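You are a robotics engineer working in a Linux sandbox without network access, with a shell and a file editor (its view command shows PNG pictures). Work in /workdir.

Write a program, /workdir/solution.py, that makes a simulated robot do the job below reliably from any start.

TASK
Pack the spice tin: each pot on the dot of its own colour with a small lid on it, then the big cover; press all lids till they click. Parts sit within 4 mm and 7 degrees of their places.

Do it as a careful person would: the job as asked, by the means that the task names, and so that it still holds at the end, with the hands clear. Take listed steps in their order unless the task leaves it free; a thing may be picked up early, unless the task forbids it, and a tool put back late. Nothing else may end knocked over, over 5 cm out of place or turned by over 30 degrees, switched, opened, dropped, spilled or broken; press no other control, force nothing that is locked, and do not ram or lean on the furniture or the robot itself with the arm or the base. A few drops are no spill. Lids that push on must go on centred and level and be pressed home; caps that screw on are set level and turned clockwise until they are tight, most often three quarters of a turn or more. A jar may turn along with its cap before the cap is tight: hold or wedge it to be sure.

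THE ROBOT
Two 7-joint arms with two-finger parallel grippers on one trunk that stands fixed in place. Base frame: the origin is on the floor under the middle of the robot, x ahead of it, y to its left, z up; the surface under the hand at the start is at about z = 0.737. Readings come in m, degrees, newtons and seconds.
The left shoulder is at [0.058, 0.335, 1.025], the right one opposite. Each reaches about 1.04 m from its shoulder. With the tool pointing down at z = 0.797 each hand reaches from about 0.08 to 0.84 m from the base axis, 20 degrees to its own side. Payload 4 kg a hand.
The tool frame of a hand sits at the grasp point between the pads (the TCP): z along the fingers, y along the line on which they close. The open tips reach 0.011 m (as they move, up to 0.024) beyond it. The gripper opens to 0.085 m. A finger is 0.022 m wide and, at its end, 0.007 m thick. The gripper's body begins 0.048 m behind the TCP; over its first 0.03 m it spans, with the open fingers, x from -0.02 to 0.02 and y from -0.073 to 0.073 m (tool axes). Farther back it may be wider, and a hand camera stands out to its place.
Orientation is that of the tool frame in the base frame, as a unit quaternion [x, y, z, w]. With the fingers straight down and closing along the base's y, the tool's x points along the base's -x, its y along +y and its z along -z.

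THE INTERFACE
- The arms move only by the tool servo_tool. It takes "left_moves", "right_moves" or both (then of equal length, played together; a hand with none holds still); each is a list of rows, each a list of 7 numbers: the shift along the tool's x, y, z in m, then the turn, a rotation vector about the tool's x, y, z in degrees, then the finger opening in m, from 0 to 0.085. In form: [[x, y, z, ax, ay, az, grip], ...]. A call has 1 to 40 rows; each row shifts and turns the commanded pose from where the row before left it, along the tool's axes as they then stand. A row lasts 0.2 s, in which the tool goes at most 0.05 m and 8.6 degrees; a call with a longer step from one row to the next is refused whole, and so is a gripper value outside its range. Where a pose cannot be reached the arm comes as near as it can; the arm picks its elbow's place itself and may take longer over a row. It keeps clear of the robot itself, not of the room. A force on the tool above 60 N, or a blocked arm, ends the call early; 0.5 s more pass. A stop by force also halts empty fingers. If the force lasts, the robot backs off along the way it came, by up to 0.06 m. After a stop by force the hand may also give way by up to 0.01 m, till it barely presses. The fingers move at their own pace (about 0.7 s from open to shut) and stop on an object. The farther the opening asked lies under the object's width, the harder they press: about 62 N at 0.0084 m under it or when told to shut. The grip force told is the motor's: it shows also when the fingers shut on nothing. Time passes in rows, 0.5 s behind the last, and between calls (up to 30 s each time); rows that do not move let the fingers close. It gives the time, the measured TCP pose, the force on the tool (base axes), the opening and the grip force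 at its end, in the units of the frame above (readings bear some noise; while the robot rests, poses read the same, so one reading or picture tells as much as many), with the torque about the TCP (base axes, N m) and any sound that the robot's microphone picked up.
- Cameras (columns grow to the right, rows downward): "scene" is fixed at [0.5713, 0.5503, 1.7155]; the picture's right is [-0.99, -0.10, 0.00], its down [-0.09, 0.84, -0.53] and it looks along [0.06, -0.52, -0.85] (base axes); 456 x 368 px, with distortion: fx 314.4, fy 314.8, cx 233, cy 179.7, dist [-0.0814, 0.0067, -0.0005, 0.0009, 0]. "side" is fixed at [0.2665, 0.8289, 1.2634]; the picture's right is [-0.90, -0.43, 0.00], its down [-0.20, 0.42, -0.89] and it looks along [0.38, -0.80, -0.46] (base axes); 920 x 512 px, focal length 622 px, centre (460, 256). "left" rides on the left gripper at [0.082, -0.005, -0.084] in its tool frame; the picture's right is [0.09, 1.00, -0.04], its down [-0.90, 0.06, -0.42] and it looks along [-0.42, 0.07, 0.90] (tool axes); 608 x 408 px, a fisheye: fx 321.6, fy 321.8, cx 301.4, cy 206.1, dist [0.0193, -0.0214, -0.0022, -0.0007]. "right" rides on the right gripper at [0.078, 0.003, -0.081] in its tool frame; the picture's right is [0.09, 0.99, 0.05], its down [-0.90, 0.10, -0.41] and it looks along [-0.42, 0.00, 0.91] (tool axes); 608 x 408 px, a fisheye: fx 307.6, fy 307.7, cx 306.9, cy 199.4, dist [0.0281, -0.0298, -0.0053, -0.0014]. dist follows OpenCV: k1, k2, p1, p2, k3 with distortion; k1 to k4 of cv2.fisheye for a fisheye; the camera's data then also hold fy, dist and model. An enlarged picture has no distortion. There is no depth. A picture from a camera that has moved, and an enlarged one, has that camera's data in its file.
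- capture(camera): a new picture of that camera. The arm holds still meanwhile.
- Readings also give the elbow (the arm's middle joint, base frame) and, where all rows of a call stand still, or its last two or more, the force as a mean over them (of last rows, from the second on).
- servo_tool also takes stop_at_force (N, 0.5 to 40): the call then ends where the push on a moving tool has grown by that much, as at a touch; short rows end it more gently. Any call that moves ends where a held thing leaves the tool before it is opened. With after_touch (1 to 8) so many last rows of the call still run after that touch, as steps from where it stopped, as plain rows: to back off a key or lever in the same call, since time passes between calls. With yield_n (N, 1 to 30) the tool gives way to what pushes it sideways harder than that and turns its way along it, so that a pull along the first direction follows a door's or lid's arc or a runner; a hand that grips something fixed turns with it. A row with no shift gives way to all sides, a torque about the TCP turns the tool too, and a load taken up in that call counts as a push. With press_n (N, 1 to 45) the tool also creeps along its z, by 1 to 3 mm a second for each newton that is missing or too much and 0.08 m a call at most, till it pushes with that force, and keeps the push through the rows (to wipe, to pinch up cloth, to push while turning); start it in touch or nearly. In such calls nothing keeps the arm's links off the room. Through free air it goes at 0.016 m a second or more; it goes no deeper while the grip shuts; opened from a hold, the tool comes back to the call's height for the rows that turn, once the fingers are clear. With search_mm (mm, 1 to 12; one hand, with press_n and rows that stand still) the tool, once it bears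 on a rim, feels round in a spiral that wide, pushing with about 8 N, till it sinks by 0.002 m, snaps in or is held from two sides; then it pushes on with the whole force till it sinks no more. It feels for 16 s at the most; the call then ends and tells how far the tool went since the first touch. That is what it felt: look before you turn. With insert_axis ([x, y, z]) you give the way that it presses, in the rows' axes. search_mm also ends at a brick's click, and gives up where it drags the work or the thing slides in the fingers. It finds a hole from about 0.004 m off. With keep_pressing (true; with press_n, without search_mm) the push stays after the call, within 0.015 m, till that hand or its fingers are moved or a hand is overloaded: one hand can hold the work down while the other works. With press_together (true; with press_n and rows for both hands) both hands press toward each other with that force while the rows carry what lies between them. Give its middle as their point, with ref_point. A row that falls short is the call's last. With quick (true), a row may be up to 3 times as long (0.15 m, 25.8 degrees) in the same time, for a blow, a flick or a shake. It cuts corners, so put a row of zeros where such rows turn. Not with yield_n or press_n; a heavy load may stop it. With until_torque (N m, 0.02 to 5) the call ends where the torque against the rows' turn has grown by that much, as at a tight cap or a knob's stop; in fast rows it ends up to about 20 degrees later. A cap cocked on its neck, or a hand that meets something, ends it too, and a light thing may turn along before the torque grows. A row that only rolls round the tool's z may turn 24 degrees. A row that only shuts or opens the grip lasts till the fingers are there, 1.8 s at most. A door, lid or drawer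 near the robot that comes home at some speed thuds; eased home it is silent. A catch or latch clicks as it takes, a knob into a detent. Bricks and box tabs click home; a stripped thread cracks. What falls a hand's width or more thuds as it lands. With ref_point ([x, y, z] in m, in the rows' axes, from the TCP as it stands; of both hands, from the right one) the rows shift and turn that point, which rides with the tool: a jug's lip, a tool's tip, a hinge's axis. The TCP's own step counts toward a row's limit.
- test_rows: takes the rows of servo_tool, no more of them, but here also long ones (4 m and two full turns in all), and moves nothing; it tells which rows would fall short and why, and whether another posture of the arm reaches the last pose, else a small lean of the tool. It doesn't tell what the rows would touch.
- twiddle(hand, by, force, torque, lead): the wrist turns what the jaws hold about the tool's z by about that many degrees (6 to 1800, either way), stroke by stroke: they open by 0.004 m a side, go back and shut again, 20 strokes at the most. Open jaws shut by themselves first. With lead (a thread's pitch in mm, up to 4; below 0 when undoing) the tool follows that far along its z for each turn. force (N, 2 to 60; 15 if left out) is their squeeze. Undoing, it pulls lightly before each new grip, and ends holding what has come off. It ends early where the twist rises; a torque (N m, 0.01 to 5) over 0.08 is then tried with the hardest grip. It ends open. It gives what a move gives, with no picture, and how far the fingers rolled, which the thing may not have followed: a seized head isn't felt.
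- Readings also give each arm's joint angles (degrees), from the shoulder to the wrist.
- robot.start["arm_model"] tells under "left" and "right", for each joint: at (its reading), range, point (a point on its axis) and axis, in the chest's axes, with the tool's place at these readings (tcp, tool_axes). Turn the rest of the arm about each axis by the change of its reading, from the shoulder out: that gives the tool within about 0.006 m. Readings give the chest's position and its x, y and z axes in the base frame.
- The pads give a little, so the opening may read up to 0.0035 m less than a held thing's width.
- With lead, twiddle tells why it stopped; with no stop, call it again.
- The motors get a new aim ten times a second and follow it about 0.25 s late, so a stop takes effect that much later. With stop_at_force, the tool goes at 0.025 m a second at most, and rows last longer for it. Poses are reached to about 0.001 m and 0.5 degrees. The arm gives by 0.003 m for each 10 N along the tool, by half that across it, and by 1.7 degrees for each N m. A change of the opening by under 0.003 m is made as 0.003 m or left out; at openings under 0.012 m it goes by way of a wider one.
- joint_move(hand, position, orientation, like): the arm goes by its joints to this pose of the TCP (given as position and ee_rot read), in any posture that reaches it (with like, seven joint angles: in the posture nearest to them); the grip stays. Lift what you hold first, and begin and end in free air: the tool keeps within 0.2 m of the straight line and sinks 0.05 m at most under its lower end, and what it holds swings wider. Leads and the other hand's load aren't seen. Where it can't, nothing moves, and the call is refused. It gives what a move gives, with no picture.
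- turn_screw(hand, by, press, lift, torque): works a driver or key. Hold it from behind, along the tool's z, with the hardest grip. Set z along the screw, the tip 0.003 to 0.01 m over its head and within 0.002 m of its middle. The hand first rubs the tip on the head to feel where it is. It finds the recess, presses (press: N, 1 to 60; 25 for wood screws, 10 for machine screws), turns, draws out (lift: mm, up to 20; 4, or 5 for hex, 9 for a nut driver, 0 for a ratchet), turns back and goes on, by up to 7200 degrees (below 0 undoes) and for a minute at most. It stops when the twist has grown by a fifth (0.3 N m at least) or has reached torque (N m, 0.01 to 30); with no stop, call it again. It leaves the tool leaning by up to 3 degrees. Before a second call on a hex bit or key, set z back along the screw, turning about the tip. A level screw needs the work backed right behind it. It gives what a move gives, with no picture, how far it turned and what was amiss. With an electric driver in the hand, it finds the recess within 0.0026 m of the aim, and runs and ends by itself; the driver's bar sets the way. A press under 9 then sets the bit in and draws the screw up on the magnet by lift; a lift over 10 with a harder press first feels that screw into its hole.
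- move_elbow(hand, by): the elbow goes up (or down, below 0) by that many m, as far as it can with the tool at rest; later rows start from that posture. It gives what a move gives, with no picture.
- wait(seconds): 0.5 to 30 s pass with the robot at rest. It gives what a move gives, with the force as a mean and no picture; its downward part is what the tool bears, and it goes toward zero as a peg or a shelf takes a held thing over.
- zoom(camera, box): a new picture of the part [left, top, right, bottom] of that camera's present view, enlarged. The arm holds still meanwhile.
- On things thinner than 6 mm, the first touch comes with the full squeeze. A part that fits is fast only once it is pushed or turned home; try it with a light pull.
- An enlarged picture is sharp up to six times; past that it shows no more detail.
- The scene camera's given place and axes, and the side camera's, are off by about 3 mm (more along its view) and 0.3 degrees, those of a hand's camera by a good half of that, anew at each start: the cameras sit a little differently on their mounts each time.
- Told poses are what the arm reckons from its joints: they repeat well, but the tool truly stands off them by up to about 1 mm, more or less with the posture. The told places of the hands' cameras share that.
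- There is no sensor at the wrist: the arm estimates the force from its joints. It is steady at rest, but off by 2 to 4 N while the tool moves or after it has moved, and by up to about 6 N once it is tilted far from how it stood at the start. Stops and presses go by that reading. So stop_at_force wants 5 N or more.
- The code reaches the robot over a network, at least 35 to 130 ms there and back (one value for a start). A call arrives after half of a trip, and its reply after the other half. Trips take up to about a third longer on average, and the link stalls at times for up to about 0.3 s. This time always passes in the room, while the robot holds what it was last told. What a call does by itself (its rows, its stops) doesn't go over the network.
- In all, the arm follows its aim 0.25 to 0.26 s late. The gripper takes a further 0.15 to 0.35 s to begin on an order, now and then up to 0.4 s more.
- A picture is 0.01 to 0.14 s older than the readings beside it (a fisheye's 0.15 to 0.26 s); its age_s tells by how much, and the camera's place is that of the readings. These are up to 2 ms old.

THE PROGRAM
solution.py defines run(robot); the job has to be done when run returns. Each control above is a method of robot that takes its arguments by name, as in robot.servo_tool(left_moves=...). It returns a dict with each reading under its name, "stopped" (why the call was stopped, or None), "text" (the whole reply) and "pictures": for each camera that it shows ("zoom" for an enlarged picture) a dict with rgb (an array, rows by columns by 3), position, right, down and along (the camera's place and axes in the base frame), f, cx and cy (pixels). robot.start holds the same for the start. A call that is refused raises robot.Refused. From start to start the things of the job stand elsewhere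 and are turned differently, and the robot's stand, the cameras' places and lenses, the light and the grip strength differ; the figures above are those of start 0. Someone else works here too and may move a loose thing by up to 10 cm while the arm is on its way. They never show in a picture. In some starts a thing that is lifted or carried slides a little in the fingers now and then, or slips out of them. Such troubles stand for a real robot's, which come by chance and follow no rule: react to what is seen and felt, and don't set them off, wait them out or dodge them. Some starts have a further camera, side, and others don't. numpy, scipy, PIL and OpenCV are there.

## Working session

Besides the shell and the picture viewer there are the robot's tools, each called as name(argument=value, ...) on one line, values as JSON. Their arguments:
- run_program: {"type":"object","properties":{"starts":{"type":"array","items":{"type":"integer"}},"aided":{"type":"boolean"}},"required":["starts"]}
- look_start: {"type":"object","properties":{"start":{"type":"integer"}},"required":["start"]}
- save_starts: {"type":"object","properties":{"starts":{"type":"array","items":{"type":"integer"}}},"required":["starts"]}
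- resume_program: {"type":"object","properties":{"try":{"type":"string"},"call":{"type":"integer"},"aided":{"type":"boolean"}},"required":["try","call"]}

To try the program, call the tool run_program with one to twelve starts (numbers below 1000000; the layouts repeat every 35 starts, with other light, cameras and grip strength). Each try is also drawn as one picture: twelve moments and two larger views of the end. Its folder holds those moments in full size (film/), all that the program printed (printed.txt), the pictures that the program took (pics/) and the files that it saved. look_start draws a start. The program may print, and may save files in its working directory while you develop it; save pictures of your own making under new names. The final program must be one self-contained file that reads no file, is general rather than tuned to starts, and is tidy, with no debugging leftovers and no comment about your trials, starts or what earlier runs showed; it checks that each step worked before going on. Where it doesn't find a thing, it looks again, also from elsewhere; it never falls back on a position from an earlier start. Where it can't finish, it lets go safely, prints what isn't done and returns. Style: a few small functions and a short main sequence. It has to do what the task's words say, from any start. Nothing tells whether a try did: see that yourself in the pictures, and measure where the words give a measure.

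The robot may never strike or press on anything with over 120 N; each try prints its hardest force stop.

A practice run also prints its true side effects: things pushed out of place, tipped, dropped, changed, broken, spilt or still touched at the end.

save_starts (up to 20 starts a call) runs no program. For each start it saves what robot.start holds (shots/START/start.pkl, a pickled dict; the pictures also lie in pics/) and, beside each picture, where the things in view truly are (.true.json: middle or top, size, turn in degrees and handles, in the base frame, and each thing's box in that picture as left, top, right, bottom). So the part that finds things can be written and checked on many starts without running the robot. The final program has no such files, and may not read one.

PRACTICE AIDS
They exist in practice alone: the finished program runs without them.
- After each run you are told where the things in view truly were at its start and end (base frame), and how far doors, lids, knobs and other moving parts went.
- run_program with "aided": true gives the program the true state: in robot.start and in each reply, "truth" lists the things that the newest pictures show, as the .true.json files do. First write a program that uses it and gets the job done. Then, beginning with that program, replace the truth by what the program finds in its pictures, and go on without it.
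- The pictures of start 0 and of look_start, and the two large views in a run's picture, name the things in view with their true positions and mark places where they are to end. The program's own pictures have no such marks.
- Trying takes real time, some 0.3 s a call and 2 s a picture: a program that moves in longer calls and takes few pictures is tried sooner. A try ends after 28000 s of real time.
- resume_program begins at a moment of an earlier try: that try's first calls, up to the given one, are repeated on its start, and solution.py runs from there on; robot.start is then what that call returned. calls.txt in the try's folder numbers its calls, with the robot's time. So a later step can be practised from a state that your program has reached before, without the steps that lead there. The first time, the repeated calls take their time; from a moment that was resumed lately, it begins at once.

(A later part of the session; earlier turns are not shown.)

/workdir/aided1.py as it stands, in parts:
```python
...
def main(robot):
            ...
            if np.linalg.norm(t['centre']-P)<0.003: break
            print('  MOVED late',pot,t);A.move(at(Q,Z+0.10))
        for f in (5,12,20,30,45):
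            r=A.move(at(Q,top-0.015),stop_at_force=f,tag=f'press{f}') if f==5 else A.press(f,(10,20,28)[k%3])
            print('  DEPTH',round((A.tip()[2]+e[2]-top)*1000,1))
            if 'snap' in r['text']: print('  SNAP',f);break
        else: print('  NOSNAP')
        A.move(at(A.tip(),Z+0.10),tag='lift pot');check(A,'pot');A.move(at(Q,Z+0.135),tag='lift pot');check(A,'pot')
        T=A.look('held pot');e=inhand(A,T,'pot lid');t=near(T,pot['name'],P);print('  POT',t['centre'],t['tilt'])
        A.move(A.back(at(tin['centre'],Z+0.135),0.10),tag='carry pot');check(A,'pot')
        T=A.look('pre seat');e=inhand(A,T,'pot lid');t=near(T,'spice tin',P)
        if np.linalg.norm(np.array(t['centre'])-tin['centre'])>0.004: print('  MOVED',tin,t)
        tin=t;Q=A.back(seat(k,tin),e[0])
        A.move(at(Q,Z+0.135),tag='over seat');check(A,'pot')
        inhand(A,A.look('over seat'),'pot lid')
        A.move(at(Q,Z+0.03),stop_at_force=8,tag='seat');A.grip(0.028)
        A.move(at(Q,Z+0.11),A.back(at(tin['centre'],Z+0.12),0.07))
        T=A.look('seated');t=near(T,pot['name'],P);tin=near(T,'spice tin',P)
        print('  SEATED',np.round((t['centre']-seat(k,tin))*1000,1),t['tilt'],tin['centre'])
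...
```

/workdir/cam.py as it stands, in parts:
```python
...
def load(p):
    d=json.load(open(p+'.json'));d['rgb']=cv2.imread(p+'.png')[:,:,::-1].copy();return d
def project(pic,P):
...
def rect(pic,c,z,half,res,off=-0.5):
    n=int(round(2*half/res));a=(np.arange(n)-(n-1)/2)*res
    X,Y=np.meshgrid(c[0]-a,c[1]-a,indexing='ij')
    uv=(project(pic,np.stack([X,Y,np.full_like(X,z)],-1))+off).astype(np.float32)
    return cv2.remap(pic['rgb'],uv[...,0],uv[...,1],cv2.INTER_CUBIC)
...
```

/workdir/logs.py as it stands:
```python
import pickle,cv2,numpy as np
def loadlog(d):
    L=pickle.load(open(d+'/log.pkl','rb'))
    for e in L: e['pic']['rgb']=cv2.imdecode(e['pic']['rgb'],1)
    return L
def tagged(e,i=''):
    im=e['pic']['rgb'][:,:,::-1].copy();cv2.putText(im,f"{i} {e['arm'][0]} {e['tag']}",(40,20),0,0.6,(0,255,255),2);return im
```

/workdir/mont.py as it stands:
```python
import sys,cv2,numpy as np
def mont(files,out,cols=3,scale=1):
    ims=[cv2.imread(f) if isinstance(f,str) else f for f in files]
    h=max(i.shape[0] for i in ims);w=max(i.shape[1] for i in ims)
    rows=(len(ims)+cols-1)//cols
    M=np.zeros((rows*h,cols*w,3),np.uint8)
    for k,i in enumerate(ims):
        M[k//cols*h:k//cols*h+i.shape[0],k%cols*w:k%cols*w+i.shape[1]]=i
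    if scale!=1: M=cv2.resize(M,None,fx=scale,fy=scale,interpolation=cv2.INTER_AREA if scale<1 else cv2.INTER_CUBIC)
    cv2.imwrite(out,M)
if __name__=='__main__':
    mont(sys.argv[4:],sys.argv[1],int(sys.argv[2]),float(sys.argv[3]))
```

```bash
cd /workdir && cat > data.py <<'E'
import glob,numpy as np
from logs import *
RUNS=sorted(glob.glob('runs/00[67]*'))
def near(T,name,P):
    T=[t for t in T if t['name'].endswith(name)]
    return min(T,key=lambda t:np.linalg.norm(np.array(t['centre'][:len(P)])-P)) if T else None
def info(L):
    tin=[t for e in L for t in e['truth'] if t['name']=='spice tin'][0]
    cv=[t for e in L for t in e['truth'] if t['name']=='tin cover'][0]
    return tin['foot_top_z'][0],(tin['size'][0]+tin['size'][1]+cv['size'][0]+cv['size'][1])/2/(0.198+0.2075)
E
python3 - <<'E'
from data import *
import json,glob
for d in RUNS:
    L=loadlog(d);T={t['name']:t for e in L[:12] for t in e['truth']}
    print(d,info(L),[(T[k]['size']) for k in('spice tin','tin cover','pot lid','salt pot')])
print({k:v for k,v in L[0]['pic'].items() if k!='rgb'})
import collections
S=collections.defaultdict(list)
for i in range(35):
    T={}
    for f in glob.glob(f'shots/{i}/pics/*.true.json'):
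        j=json.load(open(f)); j=j if isinstance(j,list) else j.get('things',j)
        for t in j: T[t['name']]=t
    s=T['spice tin']['size'][0]/0.198
    for k in('spice tin','tin cover','pot lid','salt pot'):
        if k in T: S[k].append(np.r_[np.array(T[k]['size'])/s,T[k]['foot_top_z'][0]-T['spice tin']['foot_top_z'][0]])
for k in S: print(k,np.round(np.mean(S[k],0)*1000,2),np.round(np.std(S[k],0)*1000,2))
E
```

```text
runs/006_start15 (0.738, 1.0135635018495683) [[0.201, 0.201, 0.068], [0.21, 0.21, 0.039], [0.059, 0.059, 0.023], [0.058, 0.057, 0.041]]
runs/006_start20 (0.734, 1.057953144266338) [[0.21, 0.21, 0.071], [0.219, 0.219, 0.041], [0.062, 0.062, 0.024], [0.061, 0.06, 0.043]]
runs/006_start9 (0.75, 0.9519112207151665) [[0.189, 0.189, 0.063], [0.197, 0.197, 0.037], [0.055, 0.055, 0.021], [0.055, 0.054, 0.038]]
runs/007_start36 (0.749, 0.964241676942047) [[0.191, 0.191, 0.064], [0.2, 0.2, 0.037], [0.056, 0.056, 0.021], [0.055, 0.055, 0.039]]
runs/007_start38 (0.737, 0.9445129469790383) [[0.187, 0.187, 0.063], [0.196, 0.196, 0.036], [0.055, 0.055, 0.021], [0.054, 0.053, 0.038]]
runs/007_start41 (0.748, 1.0382244143033292) [[0.206, 0.206, 0.069], [0.215, 0.215, 0.04], [0.06, 0.06, 0.023], [0.06, 0.059, 0.042]]
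runs/007_start43 (0.741, 1.057953144266338) [[0.21, 0.21, 0.07], [0.219, 0.219, 0.041], [0.062, 0.062, 0.023], [0.061, 0.06, 0.043]]
runs/007_start47 (0.74, 0.9716399506781752) [[0.193, 0.193, 0.065], [0.201, 0.201, 0.037], [0.057, 0.057, 0.022], [0.056, 0.055, 0.039]]
runs/007_start49 (0.734, 0.9568434032059188) [[0.19, 0.19, 0.064], [0.198, 0.198, 0.037], [0.056, 0.056, 0.021], [0.055, 0.054, 0.039]]
runs/007_start53 (0.745, 1.0480887792848337) [[0.208, 0.208, 0.07], [0.217, 0.217, 0.04], [0.061, 0.061, 0.023], [0.06, 0.059, 0.042]]
runs/007_start61 (0.733, 0.9272503082614058) [[0.184, 0.184, 0.062], [0.192, 0.192, 0.036], [0.054, 0.054, 0.021], [0.053, 0.053, 0.038]]
runs/007_start65 (0.737, 1.0086313193588163) [[0.2, 0.2, 0.067], [0.209, 0.209, 0.039], [0.059, 0.059, 0.022], [0.058, 0.057, 0.041]]
runs/007_start68 (0.732, 0.9691738594327991) [[0.192, 0.192, 0.065], [0.201, 0.201, 0.037], [0.056, 0.056, 0.022], [0.056, 0.055, 0.039]]
{'position': array([0.5188, 0.3617, 1.0771]), 'right': array([ 0.0892, -0.9958,  0.0198]), 'down': array([-0.942 , -0.0779,  0.3266]), 'along': array([-0.3237, -0.0479, -0.9449]), 'f': 319.9, 'cx': 309.9, 'cy': 200.4, 'fy': 320.0, 'dist': array([ 0.0048, -0.0088, -0.0015, -0.0013]), 'model': 'fisheye', 'age_s': 0.229}
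spice tin [198.   198.    66.54   0.  ] [0.   0.   0.33 0.  ]
tin cover [206.84 206.84  38.32   4.11] [0.46 0.46 0.3  0.46]
pot lid [58.07 58.07 22.18  4.11] [0.28 0.28 0.33 0.46]
salt pot [57.27 56.53 40.33  4.11] [0.28 0.32 0.3  0.46]
```

```bash
cd /workdir && sed -i 's/0.198+0.2075/0.198+0.20684/' data.py && cat > prof.py <<'E'
from data import *
from cam import *
import matplotlib
E
python3 prof.py; cat > prof.py <<'E'
from data import *
from cam import *
from mont import mont
from scipy.optimize import minimize
def polar(pic,c,rs,n=90):
    a=np.arange(n)*2*np.pi/n
    P=np.array(c)+rs[:,None,None]*np.stack([np.cos(a),np.sin(a),0*a],-1)
    uv=(project(pic,P)-.5).astype(np.float32)
    return cv2.remap(pic['rgb'],uv[...,0],uv[...,1],cv2.INTER_CUBIC).astype(float)
ims={k:[] for k in('pot','lid','tin','cover')}
for d in RUNS[:12]:
    L=loadlog(d);Z,s=info(L)
    for tag,name,k,dz,half in(('pre pot',' pot','pot',0.0403,0.036),('pre pot lid','pot lid','lid',0.008,0.036),('pre tin cover','tin cover','cover',0.016,0.115),('tin','spice tin','tin',0.0035,0.036)):
        e=[e for e in L if e['tag']==tag][0]
        t=near(e['truth'],name,e['pic']['position'][:2])
        ims[k].append(rect(e['pic'],t['centre'],t['foot_top_z'][0]+dz*s,half*s,half*s/150)[:,:,::-1])
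mont(ims['pot'][:6]+ims['lid'][:6]+ims['tin'][:6]+ims['cover'][:6],'v/a.png',6)
E
python3 prof.py
```

```text
Traceback (most recent call last):
  File "/workdir/prof.py", line 3, in <module>
    import matplotlib
ModuleNotFoundError: No module named 'matplotlib'
```

View /workdir/v/a.png

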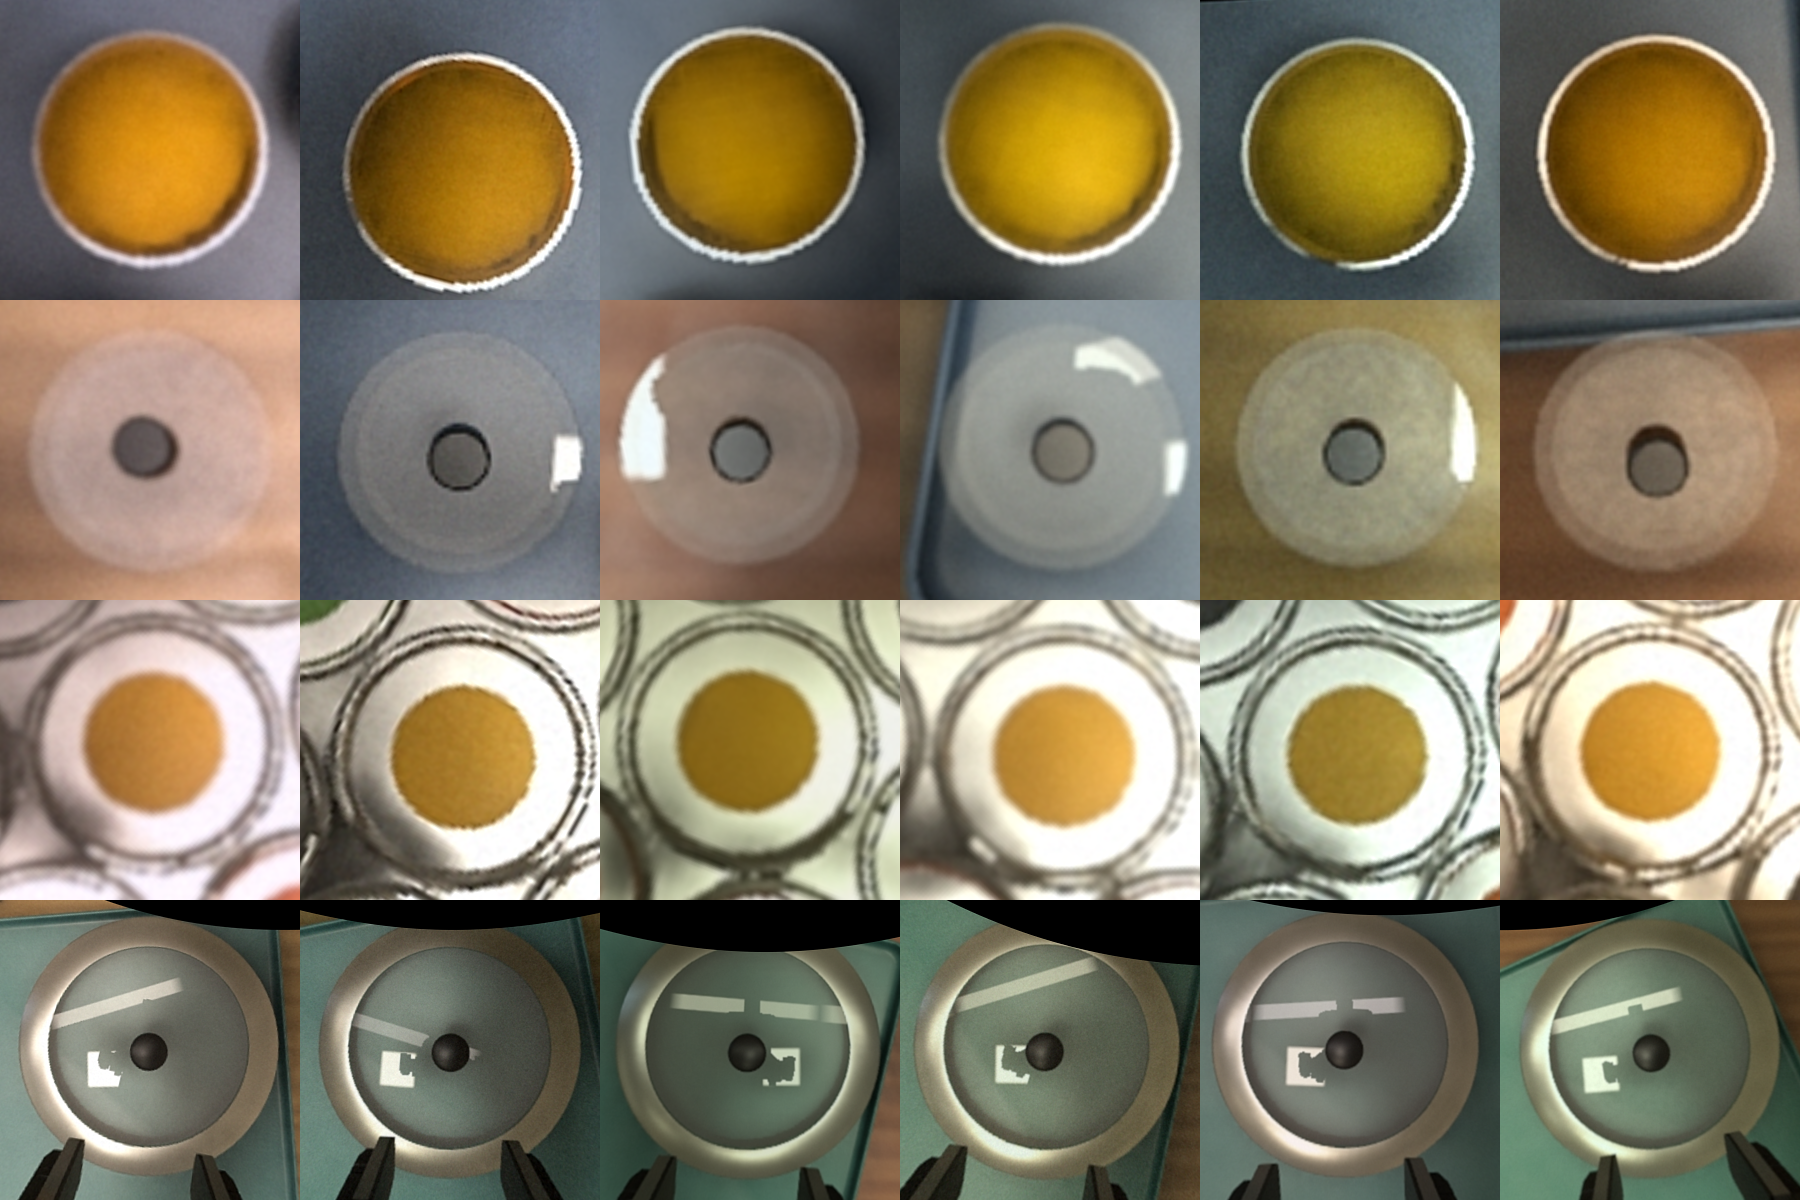

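```bash
cd /workdir && python3 - <<'E'
import pickle,numpy as np
from scipy.spatial.transform import Rotation as Rot
o=[]
for i in range(35):
    s=pickle.load(open(f'shots/{i}/start.pkl','rb'))
    for a in('left','right'):
        p=s['pictures'][a];R=Rot.from_quat(s[a+'_ee_rot'])
        assert p['model']=='fisheye' and p['rgb'].shape==(408,608,3)
        o.append(np.r_[R.inv().apply(np.array(p['position'])-s[a+'_position']),R.inv().apply(p['along']),p['f']])
print(np.round(np.min(o,0),3),np.round(np.max(o,0),3))
E
cat > per.py <<'E'
import cv2
import numpy as np
from scipy.optimize import minimize

class View:
    FOCAL, HALF = 320, 450
    BLUR, WIDE, EPS = 0.8, 3.0, 2.0
    def __init__(self, picture):
        self.eye = np.array(picture["position"])
        y, x = np.mgrid[-self.HALF:self.HALF, -self.HALF:self.HALF]
        rays = np.dstack([x, y, np.full_like(x, -self.FOCAL)]).astype(np.float32)
        right, down, along = (rays @ np.float32(picture[k]) for k in ("right", "down", "along"))
        aside = np.hypot(right, down) + 1e-6
        angle = np.minimum(np.arctan2(aside, along), 1.3)
        gain = angle * np.polyval([*picture["dist"][::-1], 1], angle ** 2) / aside
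        column = picture["cx"] - 0.5 + picture["f"] * gain * right
        row = picture["cy"] - 0.5 + picture["fy"] * gain * down
        self.rgb = cv2.remap(np.float32(picture["rgb"]), np.float32(column), np.float32(row), cv2.INTER_CUBIC)
        smooth = cv2.GaussianBlur(self.rgb, None, self.BLUR)
        gx, gy = cv2.Scharr(smooth, -1, 1, 0) / 32, cv2.Scharr(smooth, -1, 0, 1) / 32
        tensor = np.dstack([(gx * gx - gy * gy).sum(2), (2 * gx * gy).sum(2)])
        strength = np.sqrt((gx * gx + gy * gy).sum(2))
        norm = (strength + 0.1) * (cv2.GaussianBlur(strength, None, self.WIDE) + self.EPS)
        self.edges = tensor / norm[..., None]

    def pixels(self, points):
        ray = np.float32(points - self.eye)
        return self.HALF - self.FOCAL * ray[..., :2] / ray[..., 2:]

    def score(self, outline, places):
        points, normals = outline
        seen = cv2.remap(self.edges, self.pixels(np.reshape(places, (-1, 1, 3)) + points), None, cv2.INTER_LINEAR)
        return np.einsum("pij,ij->p", seen, normals) / len(points)

def outline(circles, scale, count=64):
    angle = np.arange(count) * 2 * np.pi / count
    ring = np.c_[np.cos(angle), np.sin(angle), 0 * angle]
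    points = np.vstack([np.array(c[1:]) + c[0] * ring for c in circles]) * scale / 1000
    return points, np.tile(np.c_[np.cos(2 * angle), np.sin(2 * angle)], (len(circles), 1))

def polish(score, start, steps):
    start=np.array(start,float)
    best = minimize(lambda p: -score(p), start, method="Nelder-Mead",
                    options=dict(initial_simplex=np.vstack([start, start + np.diag(steps)]), xatol=5e-5, fatol=1e-3))
    return best.x, -best.fun

def grid(middle, reach, step):
    a = np.arange(-reach, reach + step / 2, step)
    return np.array(middle) + np.stack(np.meshgrid(a, a, [0]), -1).reshape(-1, 3)
E
cat > prof.py <<'E'
from data import *
from per import *
import time
prof={};rs={}
cases=(('pre pot',' pot','pot',40.3,[27.7],np.arange(22,33,.25)),('pre pot lid','pot lid','lid',8,[29,7.5],np.arange(22,33,.25)),('pre pot lid','pot lid','knob',22.2,[7],np.arange(4,10,.25)),
 ('pre tin cover','tin cover','cover',14,[78],np.r_[np.arange(10,18,.5),np.arange(74,82,.5),np.arange(94,106,.5)]),('tin','spice tin','dot',3.5,[17],np.arange(14,34,.5)),('tin','spice tin','rim',66.5,[98],np.arange(93,103,.5)))
for d in RUNS:
    L=loadlog(d);Z,s=info(L)
    for tag,name,k,dz,r0,R in cases:
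      for e in [e for e in L if e['tag']==tag][:4:2]:
        t=near(e['truth'],name,e['pic']['position'][:2]);t0=time.time();v=View(e['pic']);t1=time.time()-t0
        c=np.r_[t['centre'][:2],t['foot_top_z'][0]];G=grid(c,0.006,0.001)
        best=max(((sc.max(),tuple(G[sc.argmax()]),f) for f in(.97,.985,1,1.015,1.03) for sc in [v.score(outline([(r*f,0,0,dz) for r in r0],s),G)]))
        p,_=polish(lambda p:v.score(outline([(r*p[2],0,0,dz) for r in r0],s),[p[0],p[1],c[2]])[0],[*best[1][:2],best[2]],[.001,.001,.01])
        prof.setdefault(k,[]).append([v.score(outline([(r*p[2],0,0,dz)],s),[p[0],p[1],c[2]])[0] for r in R]);rs.setdefault(k,[]).append(p[2])
print(t1)
for tag,name,k,dz,r0,R in cases:
    f=np.median(rs[k]);print(k,f,np.std(rs[k]),' '.join(f"{r*f:.1f}:{x:.2f}" for r,x in zip(R,np.mean(prof[k],0))))
E
time python3 prof.py
```

```text
[ 7.400e-02 -8.000e-03 -8.800e-02 -5.040e-01 -6.900e-02  8.630e-01
  2.841e+02] [ 8.500e-02  5.000e-03 -8.100e-02 -3.500e-01  7.200e-02  9.360e-01
  3.356e+02]
0.10460591316223145
pot 1.0087019075125836 0.02535931738582176 22.2:0.38 22.4:0.35 22.7:0.31 22.9:0.28 23.2:0.25 23.5:0.25 23.7:0.25 24.0:0.26 24.2:0.28 24.5:0.31 24.7:0.38 25.0:0.51 25.2:0.69 25.5:0.89 25.7:1.05 26.0:1.12 26.2:1.05 26.5:0.88 26.7:0.68 27.0:0.66 27.2:0.93 27.5:1.31 27.7:1.58 28.0:1.64 28.2:1.48 28.5:1.16 28.7:0.78 29.0:0.49 29.3:0.40 29.5:0.45 29.8:0.52 30.0:0.55 30.3:0.52 30.5:0.44 30.8:0.34 31.0:0.25 31.3:0.17 31.5:0.12 31.8:0.09 32.0:0.07 32.3:0.07 32.5:0.07 32.8:0.07 33.0:0.07
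lid 1.003865721593734 0.009906396019178245 22.1:0.16 22.3:0.20 22.6:0.25 22.8:0.31 23.1:0.36 23.3:0.41 23.6:0.46 23.8:0.50 24.1:0.54 24.3:0.57 24.6:0.58 24.8:0.56 25.1:0.51 25.3:0.44 25.6:0.36 25.8:0.27 26.1:0.20 26.4:0.16 26.6:0.14 26.9:0.17 27.1:0.22 27.4:0.32 27.6:0.45 27.9:0.61 28.1:0.80 28.4:0.99 28.6:1.16 28.9:1.27 29.1:1.31 29.4:1.26 29.6:1.12 29.9:0.92 30.1:0.70 30.4:0.49 30.6:0.32 30.9:0.19 31.1:0.12 31.4:0.08 31.6:0.07 31.9:0.06 32.1:0.06 32.4:0.06 32.6:0.05 32.9:0.06
knob 1.0529774175302618 0.03894312663381309 4.2:0.20 4.5:0.32 4.7:0.46 5.0:0.58 5.3:0.66 5.5:0.66 5.8:0.61 6.1:0.60 6.3:0.74 6.6:1.06 6.8:1.45 7.1:1.75 7.4:1.87 7.6:1.77 7.9:1.52 8.2:1.18 8.4:0.83 8.7:0.53 9.0:0.31 9.2:0.18 9.5:0.10 9.7:0.06 10.0:0.04 10.3:0.03
cover 1.0164900751558616 0.012427477966372077 10.2:0.32 10.7:0.47 11.2:0.59 11.7:0.64 12.2:0.62 12.7:0.56 13.2:0.49 13.7:0.45 14.2:0.43 14.7:0.43 15.2:0.44 15.8:0.44 16.3:0.44 16.8:0.43 17.3:0.44 17.8:0.47 75.2:0.22 75.7:0.19 76.2:0.20 76.7:0.27 77.3:0.36 77.8:0.48 78.3:0.89 78.8:1.51 79.3:1.82 79.8:1.51 80.3:0.88 80.8:0.43 81.3:0.31 81.8:0.33 82.3:0.35 82.8:0.36 95.6:0.19 96.1:0.18 96.6:0.17 97.1:0.16 97.6:0.14 98.1:0.11 98.6:0.09 99.1:0.10 99.6:0.15 100.1:0.26 100.6:0.45 101.1:0.67 101.6:0.88 102.2:1.03 102.7:0.99 103.2:0.75 103.7:0.45 104.2:0.24 104.7:0.14 105.2:0.10 105.7:0.08 106.2:0.08 106.7:0.09 107.2:0.10
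dot 0.9951699533845555 0.007952185871977484 13.9:0.12 14.4:0.25 14.9:0.52 15.4:0.95 15.9:1.47 16.4:1.91 16.9:2.09 17.4:1.91 17.9:1.46 18.4:0.92 18.9:0.49 19.4:0.26 19.9:0.19 20.4:0.17 20.9:0.17 21.4:0.16 21.9:0.14 22.4:0.12 22.9:0.09 23.4:0.08 23.9:0.13 24.4:0.31 24.9:0.64 25.4:1.11 25.9:1.56 26.4:1.77 26.9:1.53 27.4:0.97 27.9:0.65 28.4:0.69 28.9:0.59 29.4:0.33 29.9:0.25 30.4:0.40 30.9:0.68 31.3:0.93 31.8:0.92 32.3:0.74 32.8:0.56 33.3:0.42
rim 0.9866951847265861 0.011317962742060893 91.8:0.03 92.3:0.03 92.7:0.05 93.2:0.11 93.7:0.24 94.2:0.40 94.7:0.52 95.2:0.61 95.7:0.76 96.2:0.95 96.7:1.05 97.2:0.95 97.7:0.74 98.2:0.54 98.7:0.40 99.2:0.30 99.7:0.21 100.1:0.15 100.6:0.11 101.1:0.08
real	0m23.569s
user	0m22.806s
sys	0m0.772s
```

```bash
cd /workdir && cat >> per.py <<'E'

def locate(view, shape, guess, reach, rise=(-0.004,0.004)):
    G=grid(guess,reach,0.001)
    ray=np.array(guess)-view.eye
    G=np.vstack([G+ray/ray[2]*dz for dz in np.arange(rise[0],rise[1]+1e-4,0.004)])
    sc=np.concatenate([view.score(shape,g) for g in np.array_split(G,len(G)//4000+1)])
    return polish(lambda p:view.score(shape,p)[0],G[sc.argmax()],[.0007,.0007,.002])
E
cat > ev1.py <<'E'
from data import *
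from per import *
import sys,pickle
from scipy.spatial.transform import Rotation as Rot
from multiprocessing import Pool
cv2.setNumThreads(1)
C=lambda *a:[(r,0,0,z) for r,z in a]
POT=C((26.2,40.3),(28.5,40.3));LID=C((29.1,8),(24.6,7),(7.2,22.2));COVER=C((79.3,14),(103.4,11))
def TIN(yaw):
    c=[(0,0)]+[(64.2*np.cos(a),64.2*np.sin(a)) for a in np.radians(yaw+60*np.arange(6))]
    return [(r,x,y,3.5) for x,y in c for r in(16.9,26.4)]+[(96.7,0,0,66.5)]*2
def one(d):
    L=loadlog(d);Z,s=info(L);out=[]
    for i,e in enumerate(L):
        jobs={'pre pot':[('pot',' pot',POT,0),('heldlid','pot lid',LID,1)],'pre pot lid':[('lid','pot lid',LID,0)],'close pot lid':[('closelid','pot lid',LID,1)],'gripped pot lid':[('griplid','pot lid',LID,1)],
          'held pot':[('heldpot','pot lid',LID,1)],'pre seat':[('heldpot2','pot lid',LID,1),('tin2','spice tin',TIN,0)],'tin':[('tin','spice tin',TIN,0)],
          'pre tin cover':[('cover','tin cover',COVER,0)],'close tin cover':[('closecover','tin cover',COVER,0)],'pre tin':[('heldcover','tin cover',COVER,0)]}.get(e['tag'],[])
        if not jobs: continue
        v=View(e['pic']);R=Rot.from_quat(e['pose'][1])
        for k,name,sh,h in jobs:
            t=near(e['truth'],name,e['tip'] if h else e['tip'][:2]+R.apply([1,0,0])[:2]*(0.065 if k=='pot' else 0.04))
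            if t is None: continue
            c=np.r_[t['centre'][:2],t['foot_top_z'][0]]
            p,sc=locate(v,outline(sh(t['yaw']) if callable(sh) else sh,s),c,0.008)
            out.append((d,i,e['arm'],k,R.inv().apply(p-c)*1000,sc))
    return out
def report(O):
    np.set_printoptions(precision=2,suppress=True,linewidth=200)
    ref={}
    for key in sorted({(o[0],o[2]) for o in O}):
        ref[key]=np.median([o[4] for o in O if (o[0],o[2])==key],0)
    print('cams std',np.std(list(ref.values()),0),'mean',np.mean(list(ref.values()),0),'max',np.abs(list(ref.values())).max(0))
    for k in sorted({o[3] for o in O}):
        S=[o for o in O if o[3]==k];E=np.array([o[4]-ref[o[0],o[2]] for o in S]);sc=np.array([o[5] for o in S])
        m=np.median(E,0);w=np.argsort(-np.linalg.norm(E-m,axis=1))[:3]
        print(f'{k:11s}',len(S),'med',m,'std',E.std(0),'max',np.abs(E-m).max(0),'score',np.percentile(sc,[0,10,50]),[(S[j][0][-2:],S[j][1]) for j in w])
if __name__=='__main__':
    O=sum(Pool(2).map(one,RUNS),[]);pickle.dump(O,open('v/O.pkl','wb'));report(O)
E
time OMP_NUM_THREADS=1 OPENBLAS_NUM_THREADS=1 python3 ev1.py
```

```text
cams std [1.24 1.32 2.12] mean [ 0.39 -0.44  1.08] max [2.97 3.31 4.17]
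closecover  13 med [-0.67  0.03  0.05] std [0.78 0.34 0.81] max [1.63 0.74 2.29] score [1.03 1.09 1.24] [('43', 88), ('t9', 93), ('15', 96)]
closelid    145 med [ 0.07  0.   -0.19] std [1.28 1.23 1.32] max [7.77 8.27 8.19] score [0.08 0.91 1.09] [('49', 22), ('47', 13), ('65', 22)]
cover       13 med [0.12 0.06 0.27] std [0.5  0.5  0.56] max [1.38 1.36 1.09] score [1.23 1.29 1.41] [('38', 88), ('20', 87), ('61', 95)]
griplid     135 med [ 0.04 -0.02  0.02] std [0.63 0.53 1.01] max [5.47 4.19 8.16] score [0.19 0.55 0.66] [('20', 45), ('41', 14), ('68', 41)]
heldcover   13 med [-0.47 -0.07 -1.19] std [0.48 0.32 0.73] max [0.85 0.57 1.81] score [0.75 0.82 0.93] [('43', 90), ('47', 100), ('38', 91)]
heldlid     89 med [-0.42 -0.02  0.25] std [0.61 0.41 1.25] max [2.42 1.57 6.06] score [0.45 0.54 0.62] [('68', 51), ('68', 15), ('20', 55)]
heldpot     89 med [-0.39 -0.05  0.22] std [1.63 0.86 2.43] max [5.48 2.39 8.55] score [0.43 0.52 0.57] [('65', 63), ('43', 17), ('41', 26)]
heldpot2    89 med [-0.39  0.03  0.3 ] std [1.27 0.6  1.95] max [3.68 2.15 6.65] score [0.46 0.55 0.62] [('68', 45), ('68', 27), ('68', 18)]
lid         135 med [ 0.19 -0.01 -0.69] std [0.85 0.63 0.77] max [4.01 3.14 2.85] score [0.84 1.16 1.34] [('20', 43), ('38', 75), ('65', 21)]
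pot         89 med [ 0.48  0.17 -1.72] std [0.75 0.92 0.79] max [2.24 2.82 2.58] score [1.05 1.48 1.65] [('41', 55), ('61', 76), ('20', 15)]
tin         52 med [-0.37  0.2   1.29] std [1.23 0.61 0.87] max [3.46 1.4  1.97] score [1.18 1.29 1.49] [('20', 4), ('20', 10), ('20', 5)]
tin2        89 med [ 0.33 -0.11  1.46] std [0.69 1.03 0.95] max [1.74 3.52 3.86] score [0.3  0.52 0.96] [('47', 94), ('36', 67), ('47', 42)]
real	0m50.037s
user	1m31.225s
sys	0m3.458s
```

```bash
cd /workdir && cat > show.py <<'E'
from data import *
from per import *
from mont import mont
from scipy.spatial.transform import Rotation as Rot
import functools
@functools.lru_cache(4)
def LL(n): return loadlog([d for d in RUNS if d.endswith(n)][0])
def crop(e,name='pot lid',half=0.042,dz=0.008):
    from cam import project
    t=near(e['truth'],name,e['tip']);c=np.r_[t['centre'][:2],t['foot_top_z'][0]+dz]
    h=Rot.from_quat(e['pose'][1]).apply([1,0,0])*[1,1,0];h/=np.linalg.norm(h);g=np.cross([0,0,1],h)
    a=np.linspace(half,-half,300)
    uv=(project(e['pic'],c+a[:,None,None]*h+a[None,:,None]*g)-.5).astype(np.float32)
    return cv2.remap(e['pic']['rgb'],uv,None,cv2.INTER_CUBIC)[:,:,::-1]
if __name__=='__main__':
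    ims=[crop(LL(n)[i]) for n,i in [('20', 45), ('41', 14), ('68', 41),('68', 51), ('68', 15), ('20', 55),('65', 63), ('43', 17), ('41', 26),('68', 45), ('68', 27), ('68', 18)]]
    for n in('47','53'):
        ims+=[crop(e) for e in LL(n) if e['tag']=='pre seat'][:6]
    mont(ims,'v/a.png',6)
E
python3 show.py
```

```text
(no output)
```

View /workdir/v/a.png

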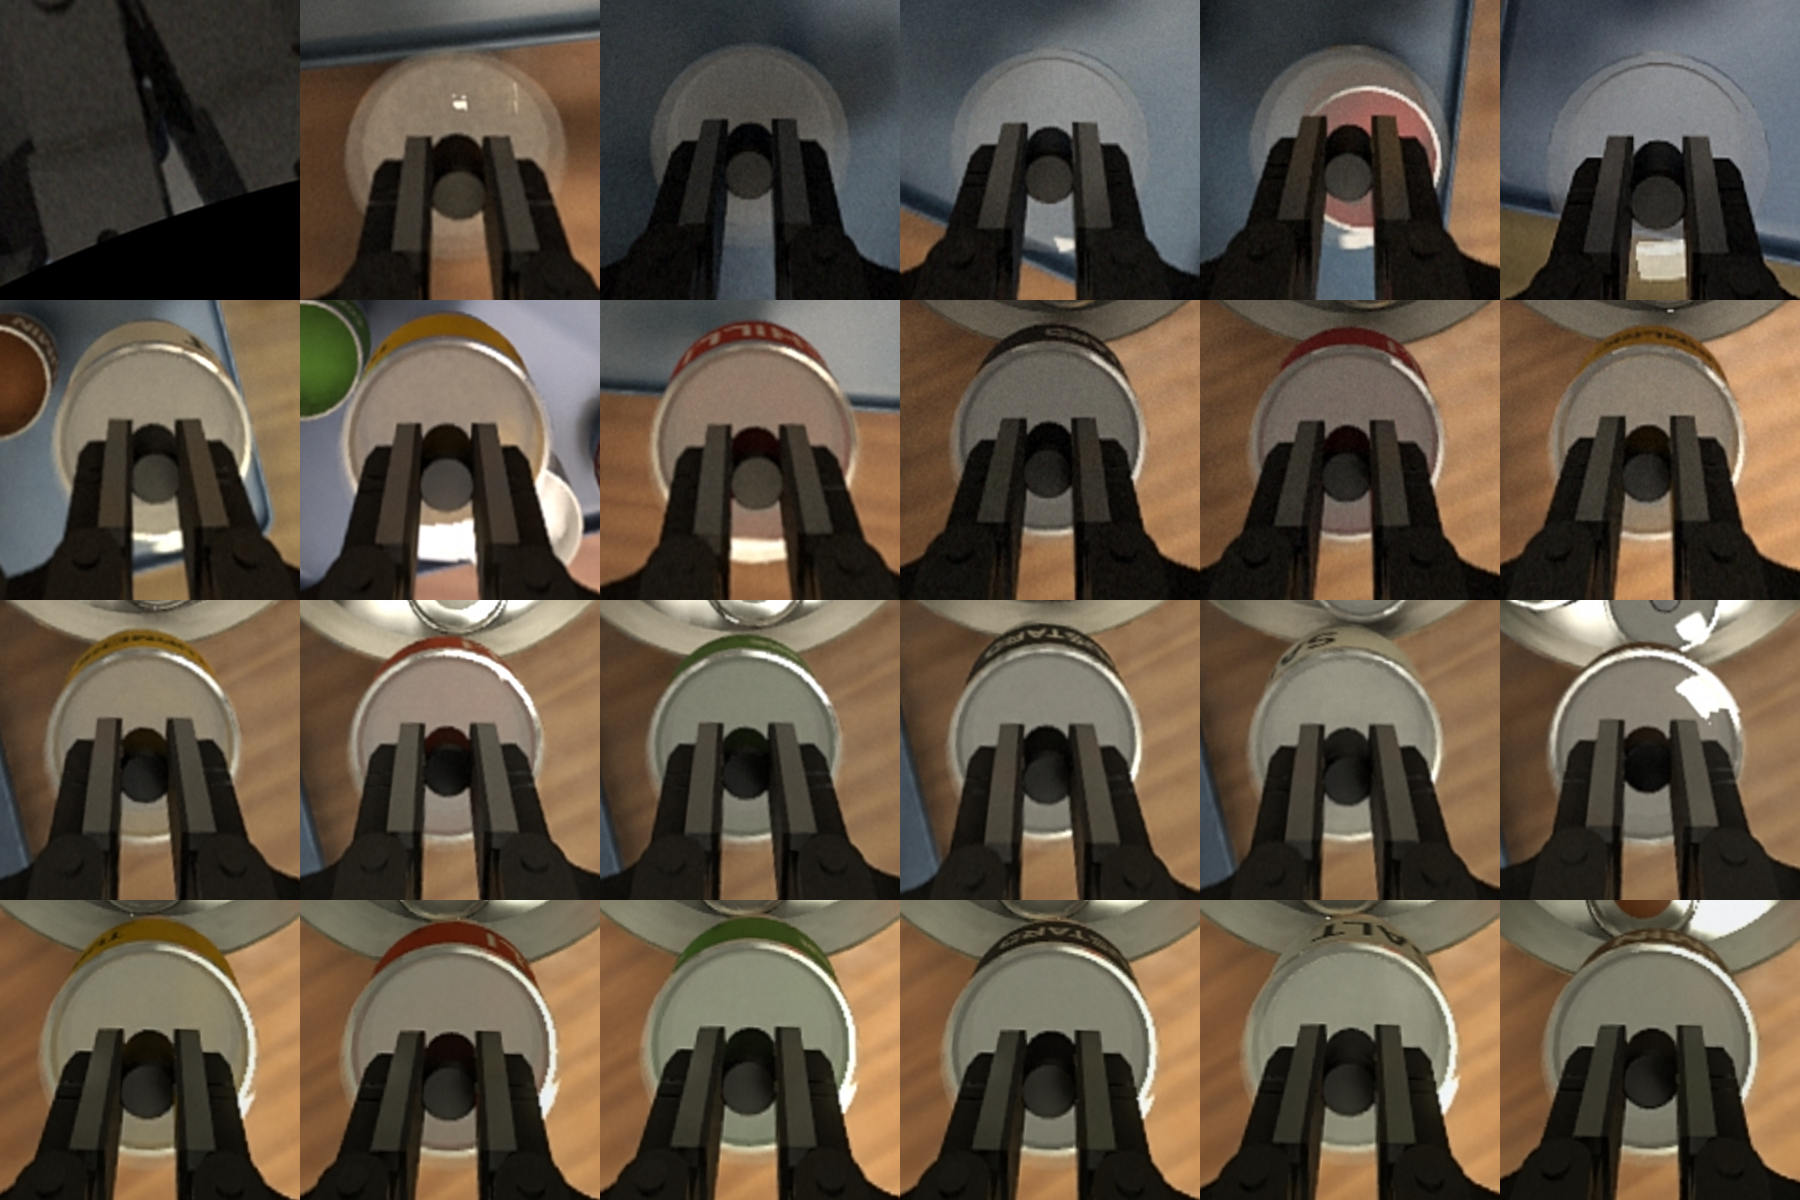

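```bash
cd /workdir && cat > rz.py <<'E'
from ev1 import *
from mont import mont
O=pickle.load(open('v/O.pkl','rb'))
LID=C((29.1,7.5),(24.6,6),(7.1,22.2),(7,8))
LIDDED=C((26.2,40.3),(28.5,40.3),(7,42.5),(7.1,56.6))
def rz(v,c,s,R,Zs,far=True):
    a=np.arctan2(*(v.eye-c)[1::-1])+np.linspace(-1.3,1.3,40)+(0 if far else np.pi)
    P=c+(R[None,:,None,None]*np.c_[np.cos(a),np.sin(a),0*a]+Zs[:,None,None,None]*np.array([0,0,1]))*s/1000
    f=cv2.remap(v.edges,v.pixels(P.reshape(-1,40,3)),None,cv2.INTER_LINEAR)
    return (f*np.c_[np.cos(2*a),np.sin(2*a)]).sum(-1).mean(-1).reshape(len(Zs),len(R))
R=np.arange(4,34,.2)
def one(d):
    L=loadlog(d);Z,s=info(L);out=[]
    for i,e in enumerate(L):
        if e['tag'] not in('close pot lid','pre seat','pre pot'): continue
        ref=np.median([o[4] for o in O if (o[0],o[2])==(d,e['arm'])],0)/1000
        v=View(e['pic']);Rr=Rot.from_quat(e['pose'][1])
        name,sh=(' pot',LIDDED) if e['tag']=='pre seat' else ('pot lid',LID)
        t=near(e['truth'],name,e['tip']);c=np.r_[t['centre'][:2],t['foot_top_z'][0]]+Rr.apply(ref)
        ol=outline(sh,s);G=grid(c,.002,.0005);c0=G[v.score(ol,G).argmax()]
        p,sc=polish(lambda p:v.score(ol,[*p,c[2]])[0],c0[:2],[.0005]*2);p=np.r_[p,c[2]]
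        Zs=np.arange(60,-5,-.5) if name==' pot' else np.arange(27.5,-5,-.25)
        out.append((e['tag'],rz(v,p,s,R,Zs),rz(v,p,s,R,Zs,False)))
    return out
if __name__=='__main__':
    A=sum(Pool(2).map(one,RUNS),[]);ims=[]
    from scipy.ndimage import maximum_filter
    for j in(1,2):
      for k in('close pot lid','pre pot','pre seat'):
        M=np.mean([a[j] for a in A if a[0]==k],0);Zs=np.arange(60,-5,-.5) if k=='pre seat' else np.arange(27.5,-5,-.25)
        print(k,j,[(round(R[x],1),Zs[y],round(M[y,x],2)) for y,x in np.argwhere((M==maximum_filter(M,9))&(M>.4))].__repr__().replace('np.float64',''))
        ims.append(cv2.resize(cv2.applyColorMap(np.uint8(np.clip(M/1.8,0,1)*255),cv2.COLORMAP_INFERNO),None,fx=3,fy=3))
    mont(ims,'v/a.png',3)
E
export OMP_NUM_THREADS=1 OPENBLAS_NUM_THREADS=1; time python3 rz.py
```

```text
close pot lid 1 [((7.2), (25.25), (0.79)), ((5.6), (21.75), (0.64)), ((28.8), (18.0), (0.64)), ((7.0), (10.0), (1.9)), ((29.2), (8.5), (1.49)), ((24.8), (5.0), (1.08))]
pre pot 1 [((5.4), (21.5), (0.76)), ((29.0), (7.5), (1.22)), ((6.0), (7.25), (1.23)), ((24.8), (5.75), (0.99)), ((25.6), (-4.75), (0.52))]
pre seat 1 [((7.2), (57.5), (0.57)), ((5.2), (39.5), (1.15)), ((26.2), (39.5), (1.11)), ((28.2), (38.5), (0.99)), ((27.8), (14.0), (0.85))]
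close pot lid 2 [((7.0), (21.75), (1.83)), ((26.6), (13.75), (0.68)), ((24.6), (7.25), (0.72))]
pre pot 2 [((6.4), (22.75), (0.99))]
pre seat 2 [((7.6), (55.0), (0.88))]
real	0m37.281s
user	1m10.335s
sys	0m1.380s
```

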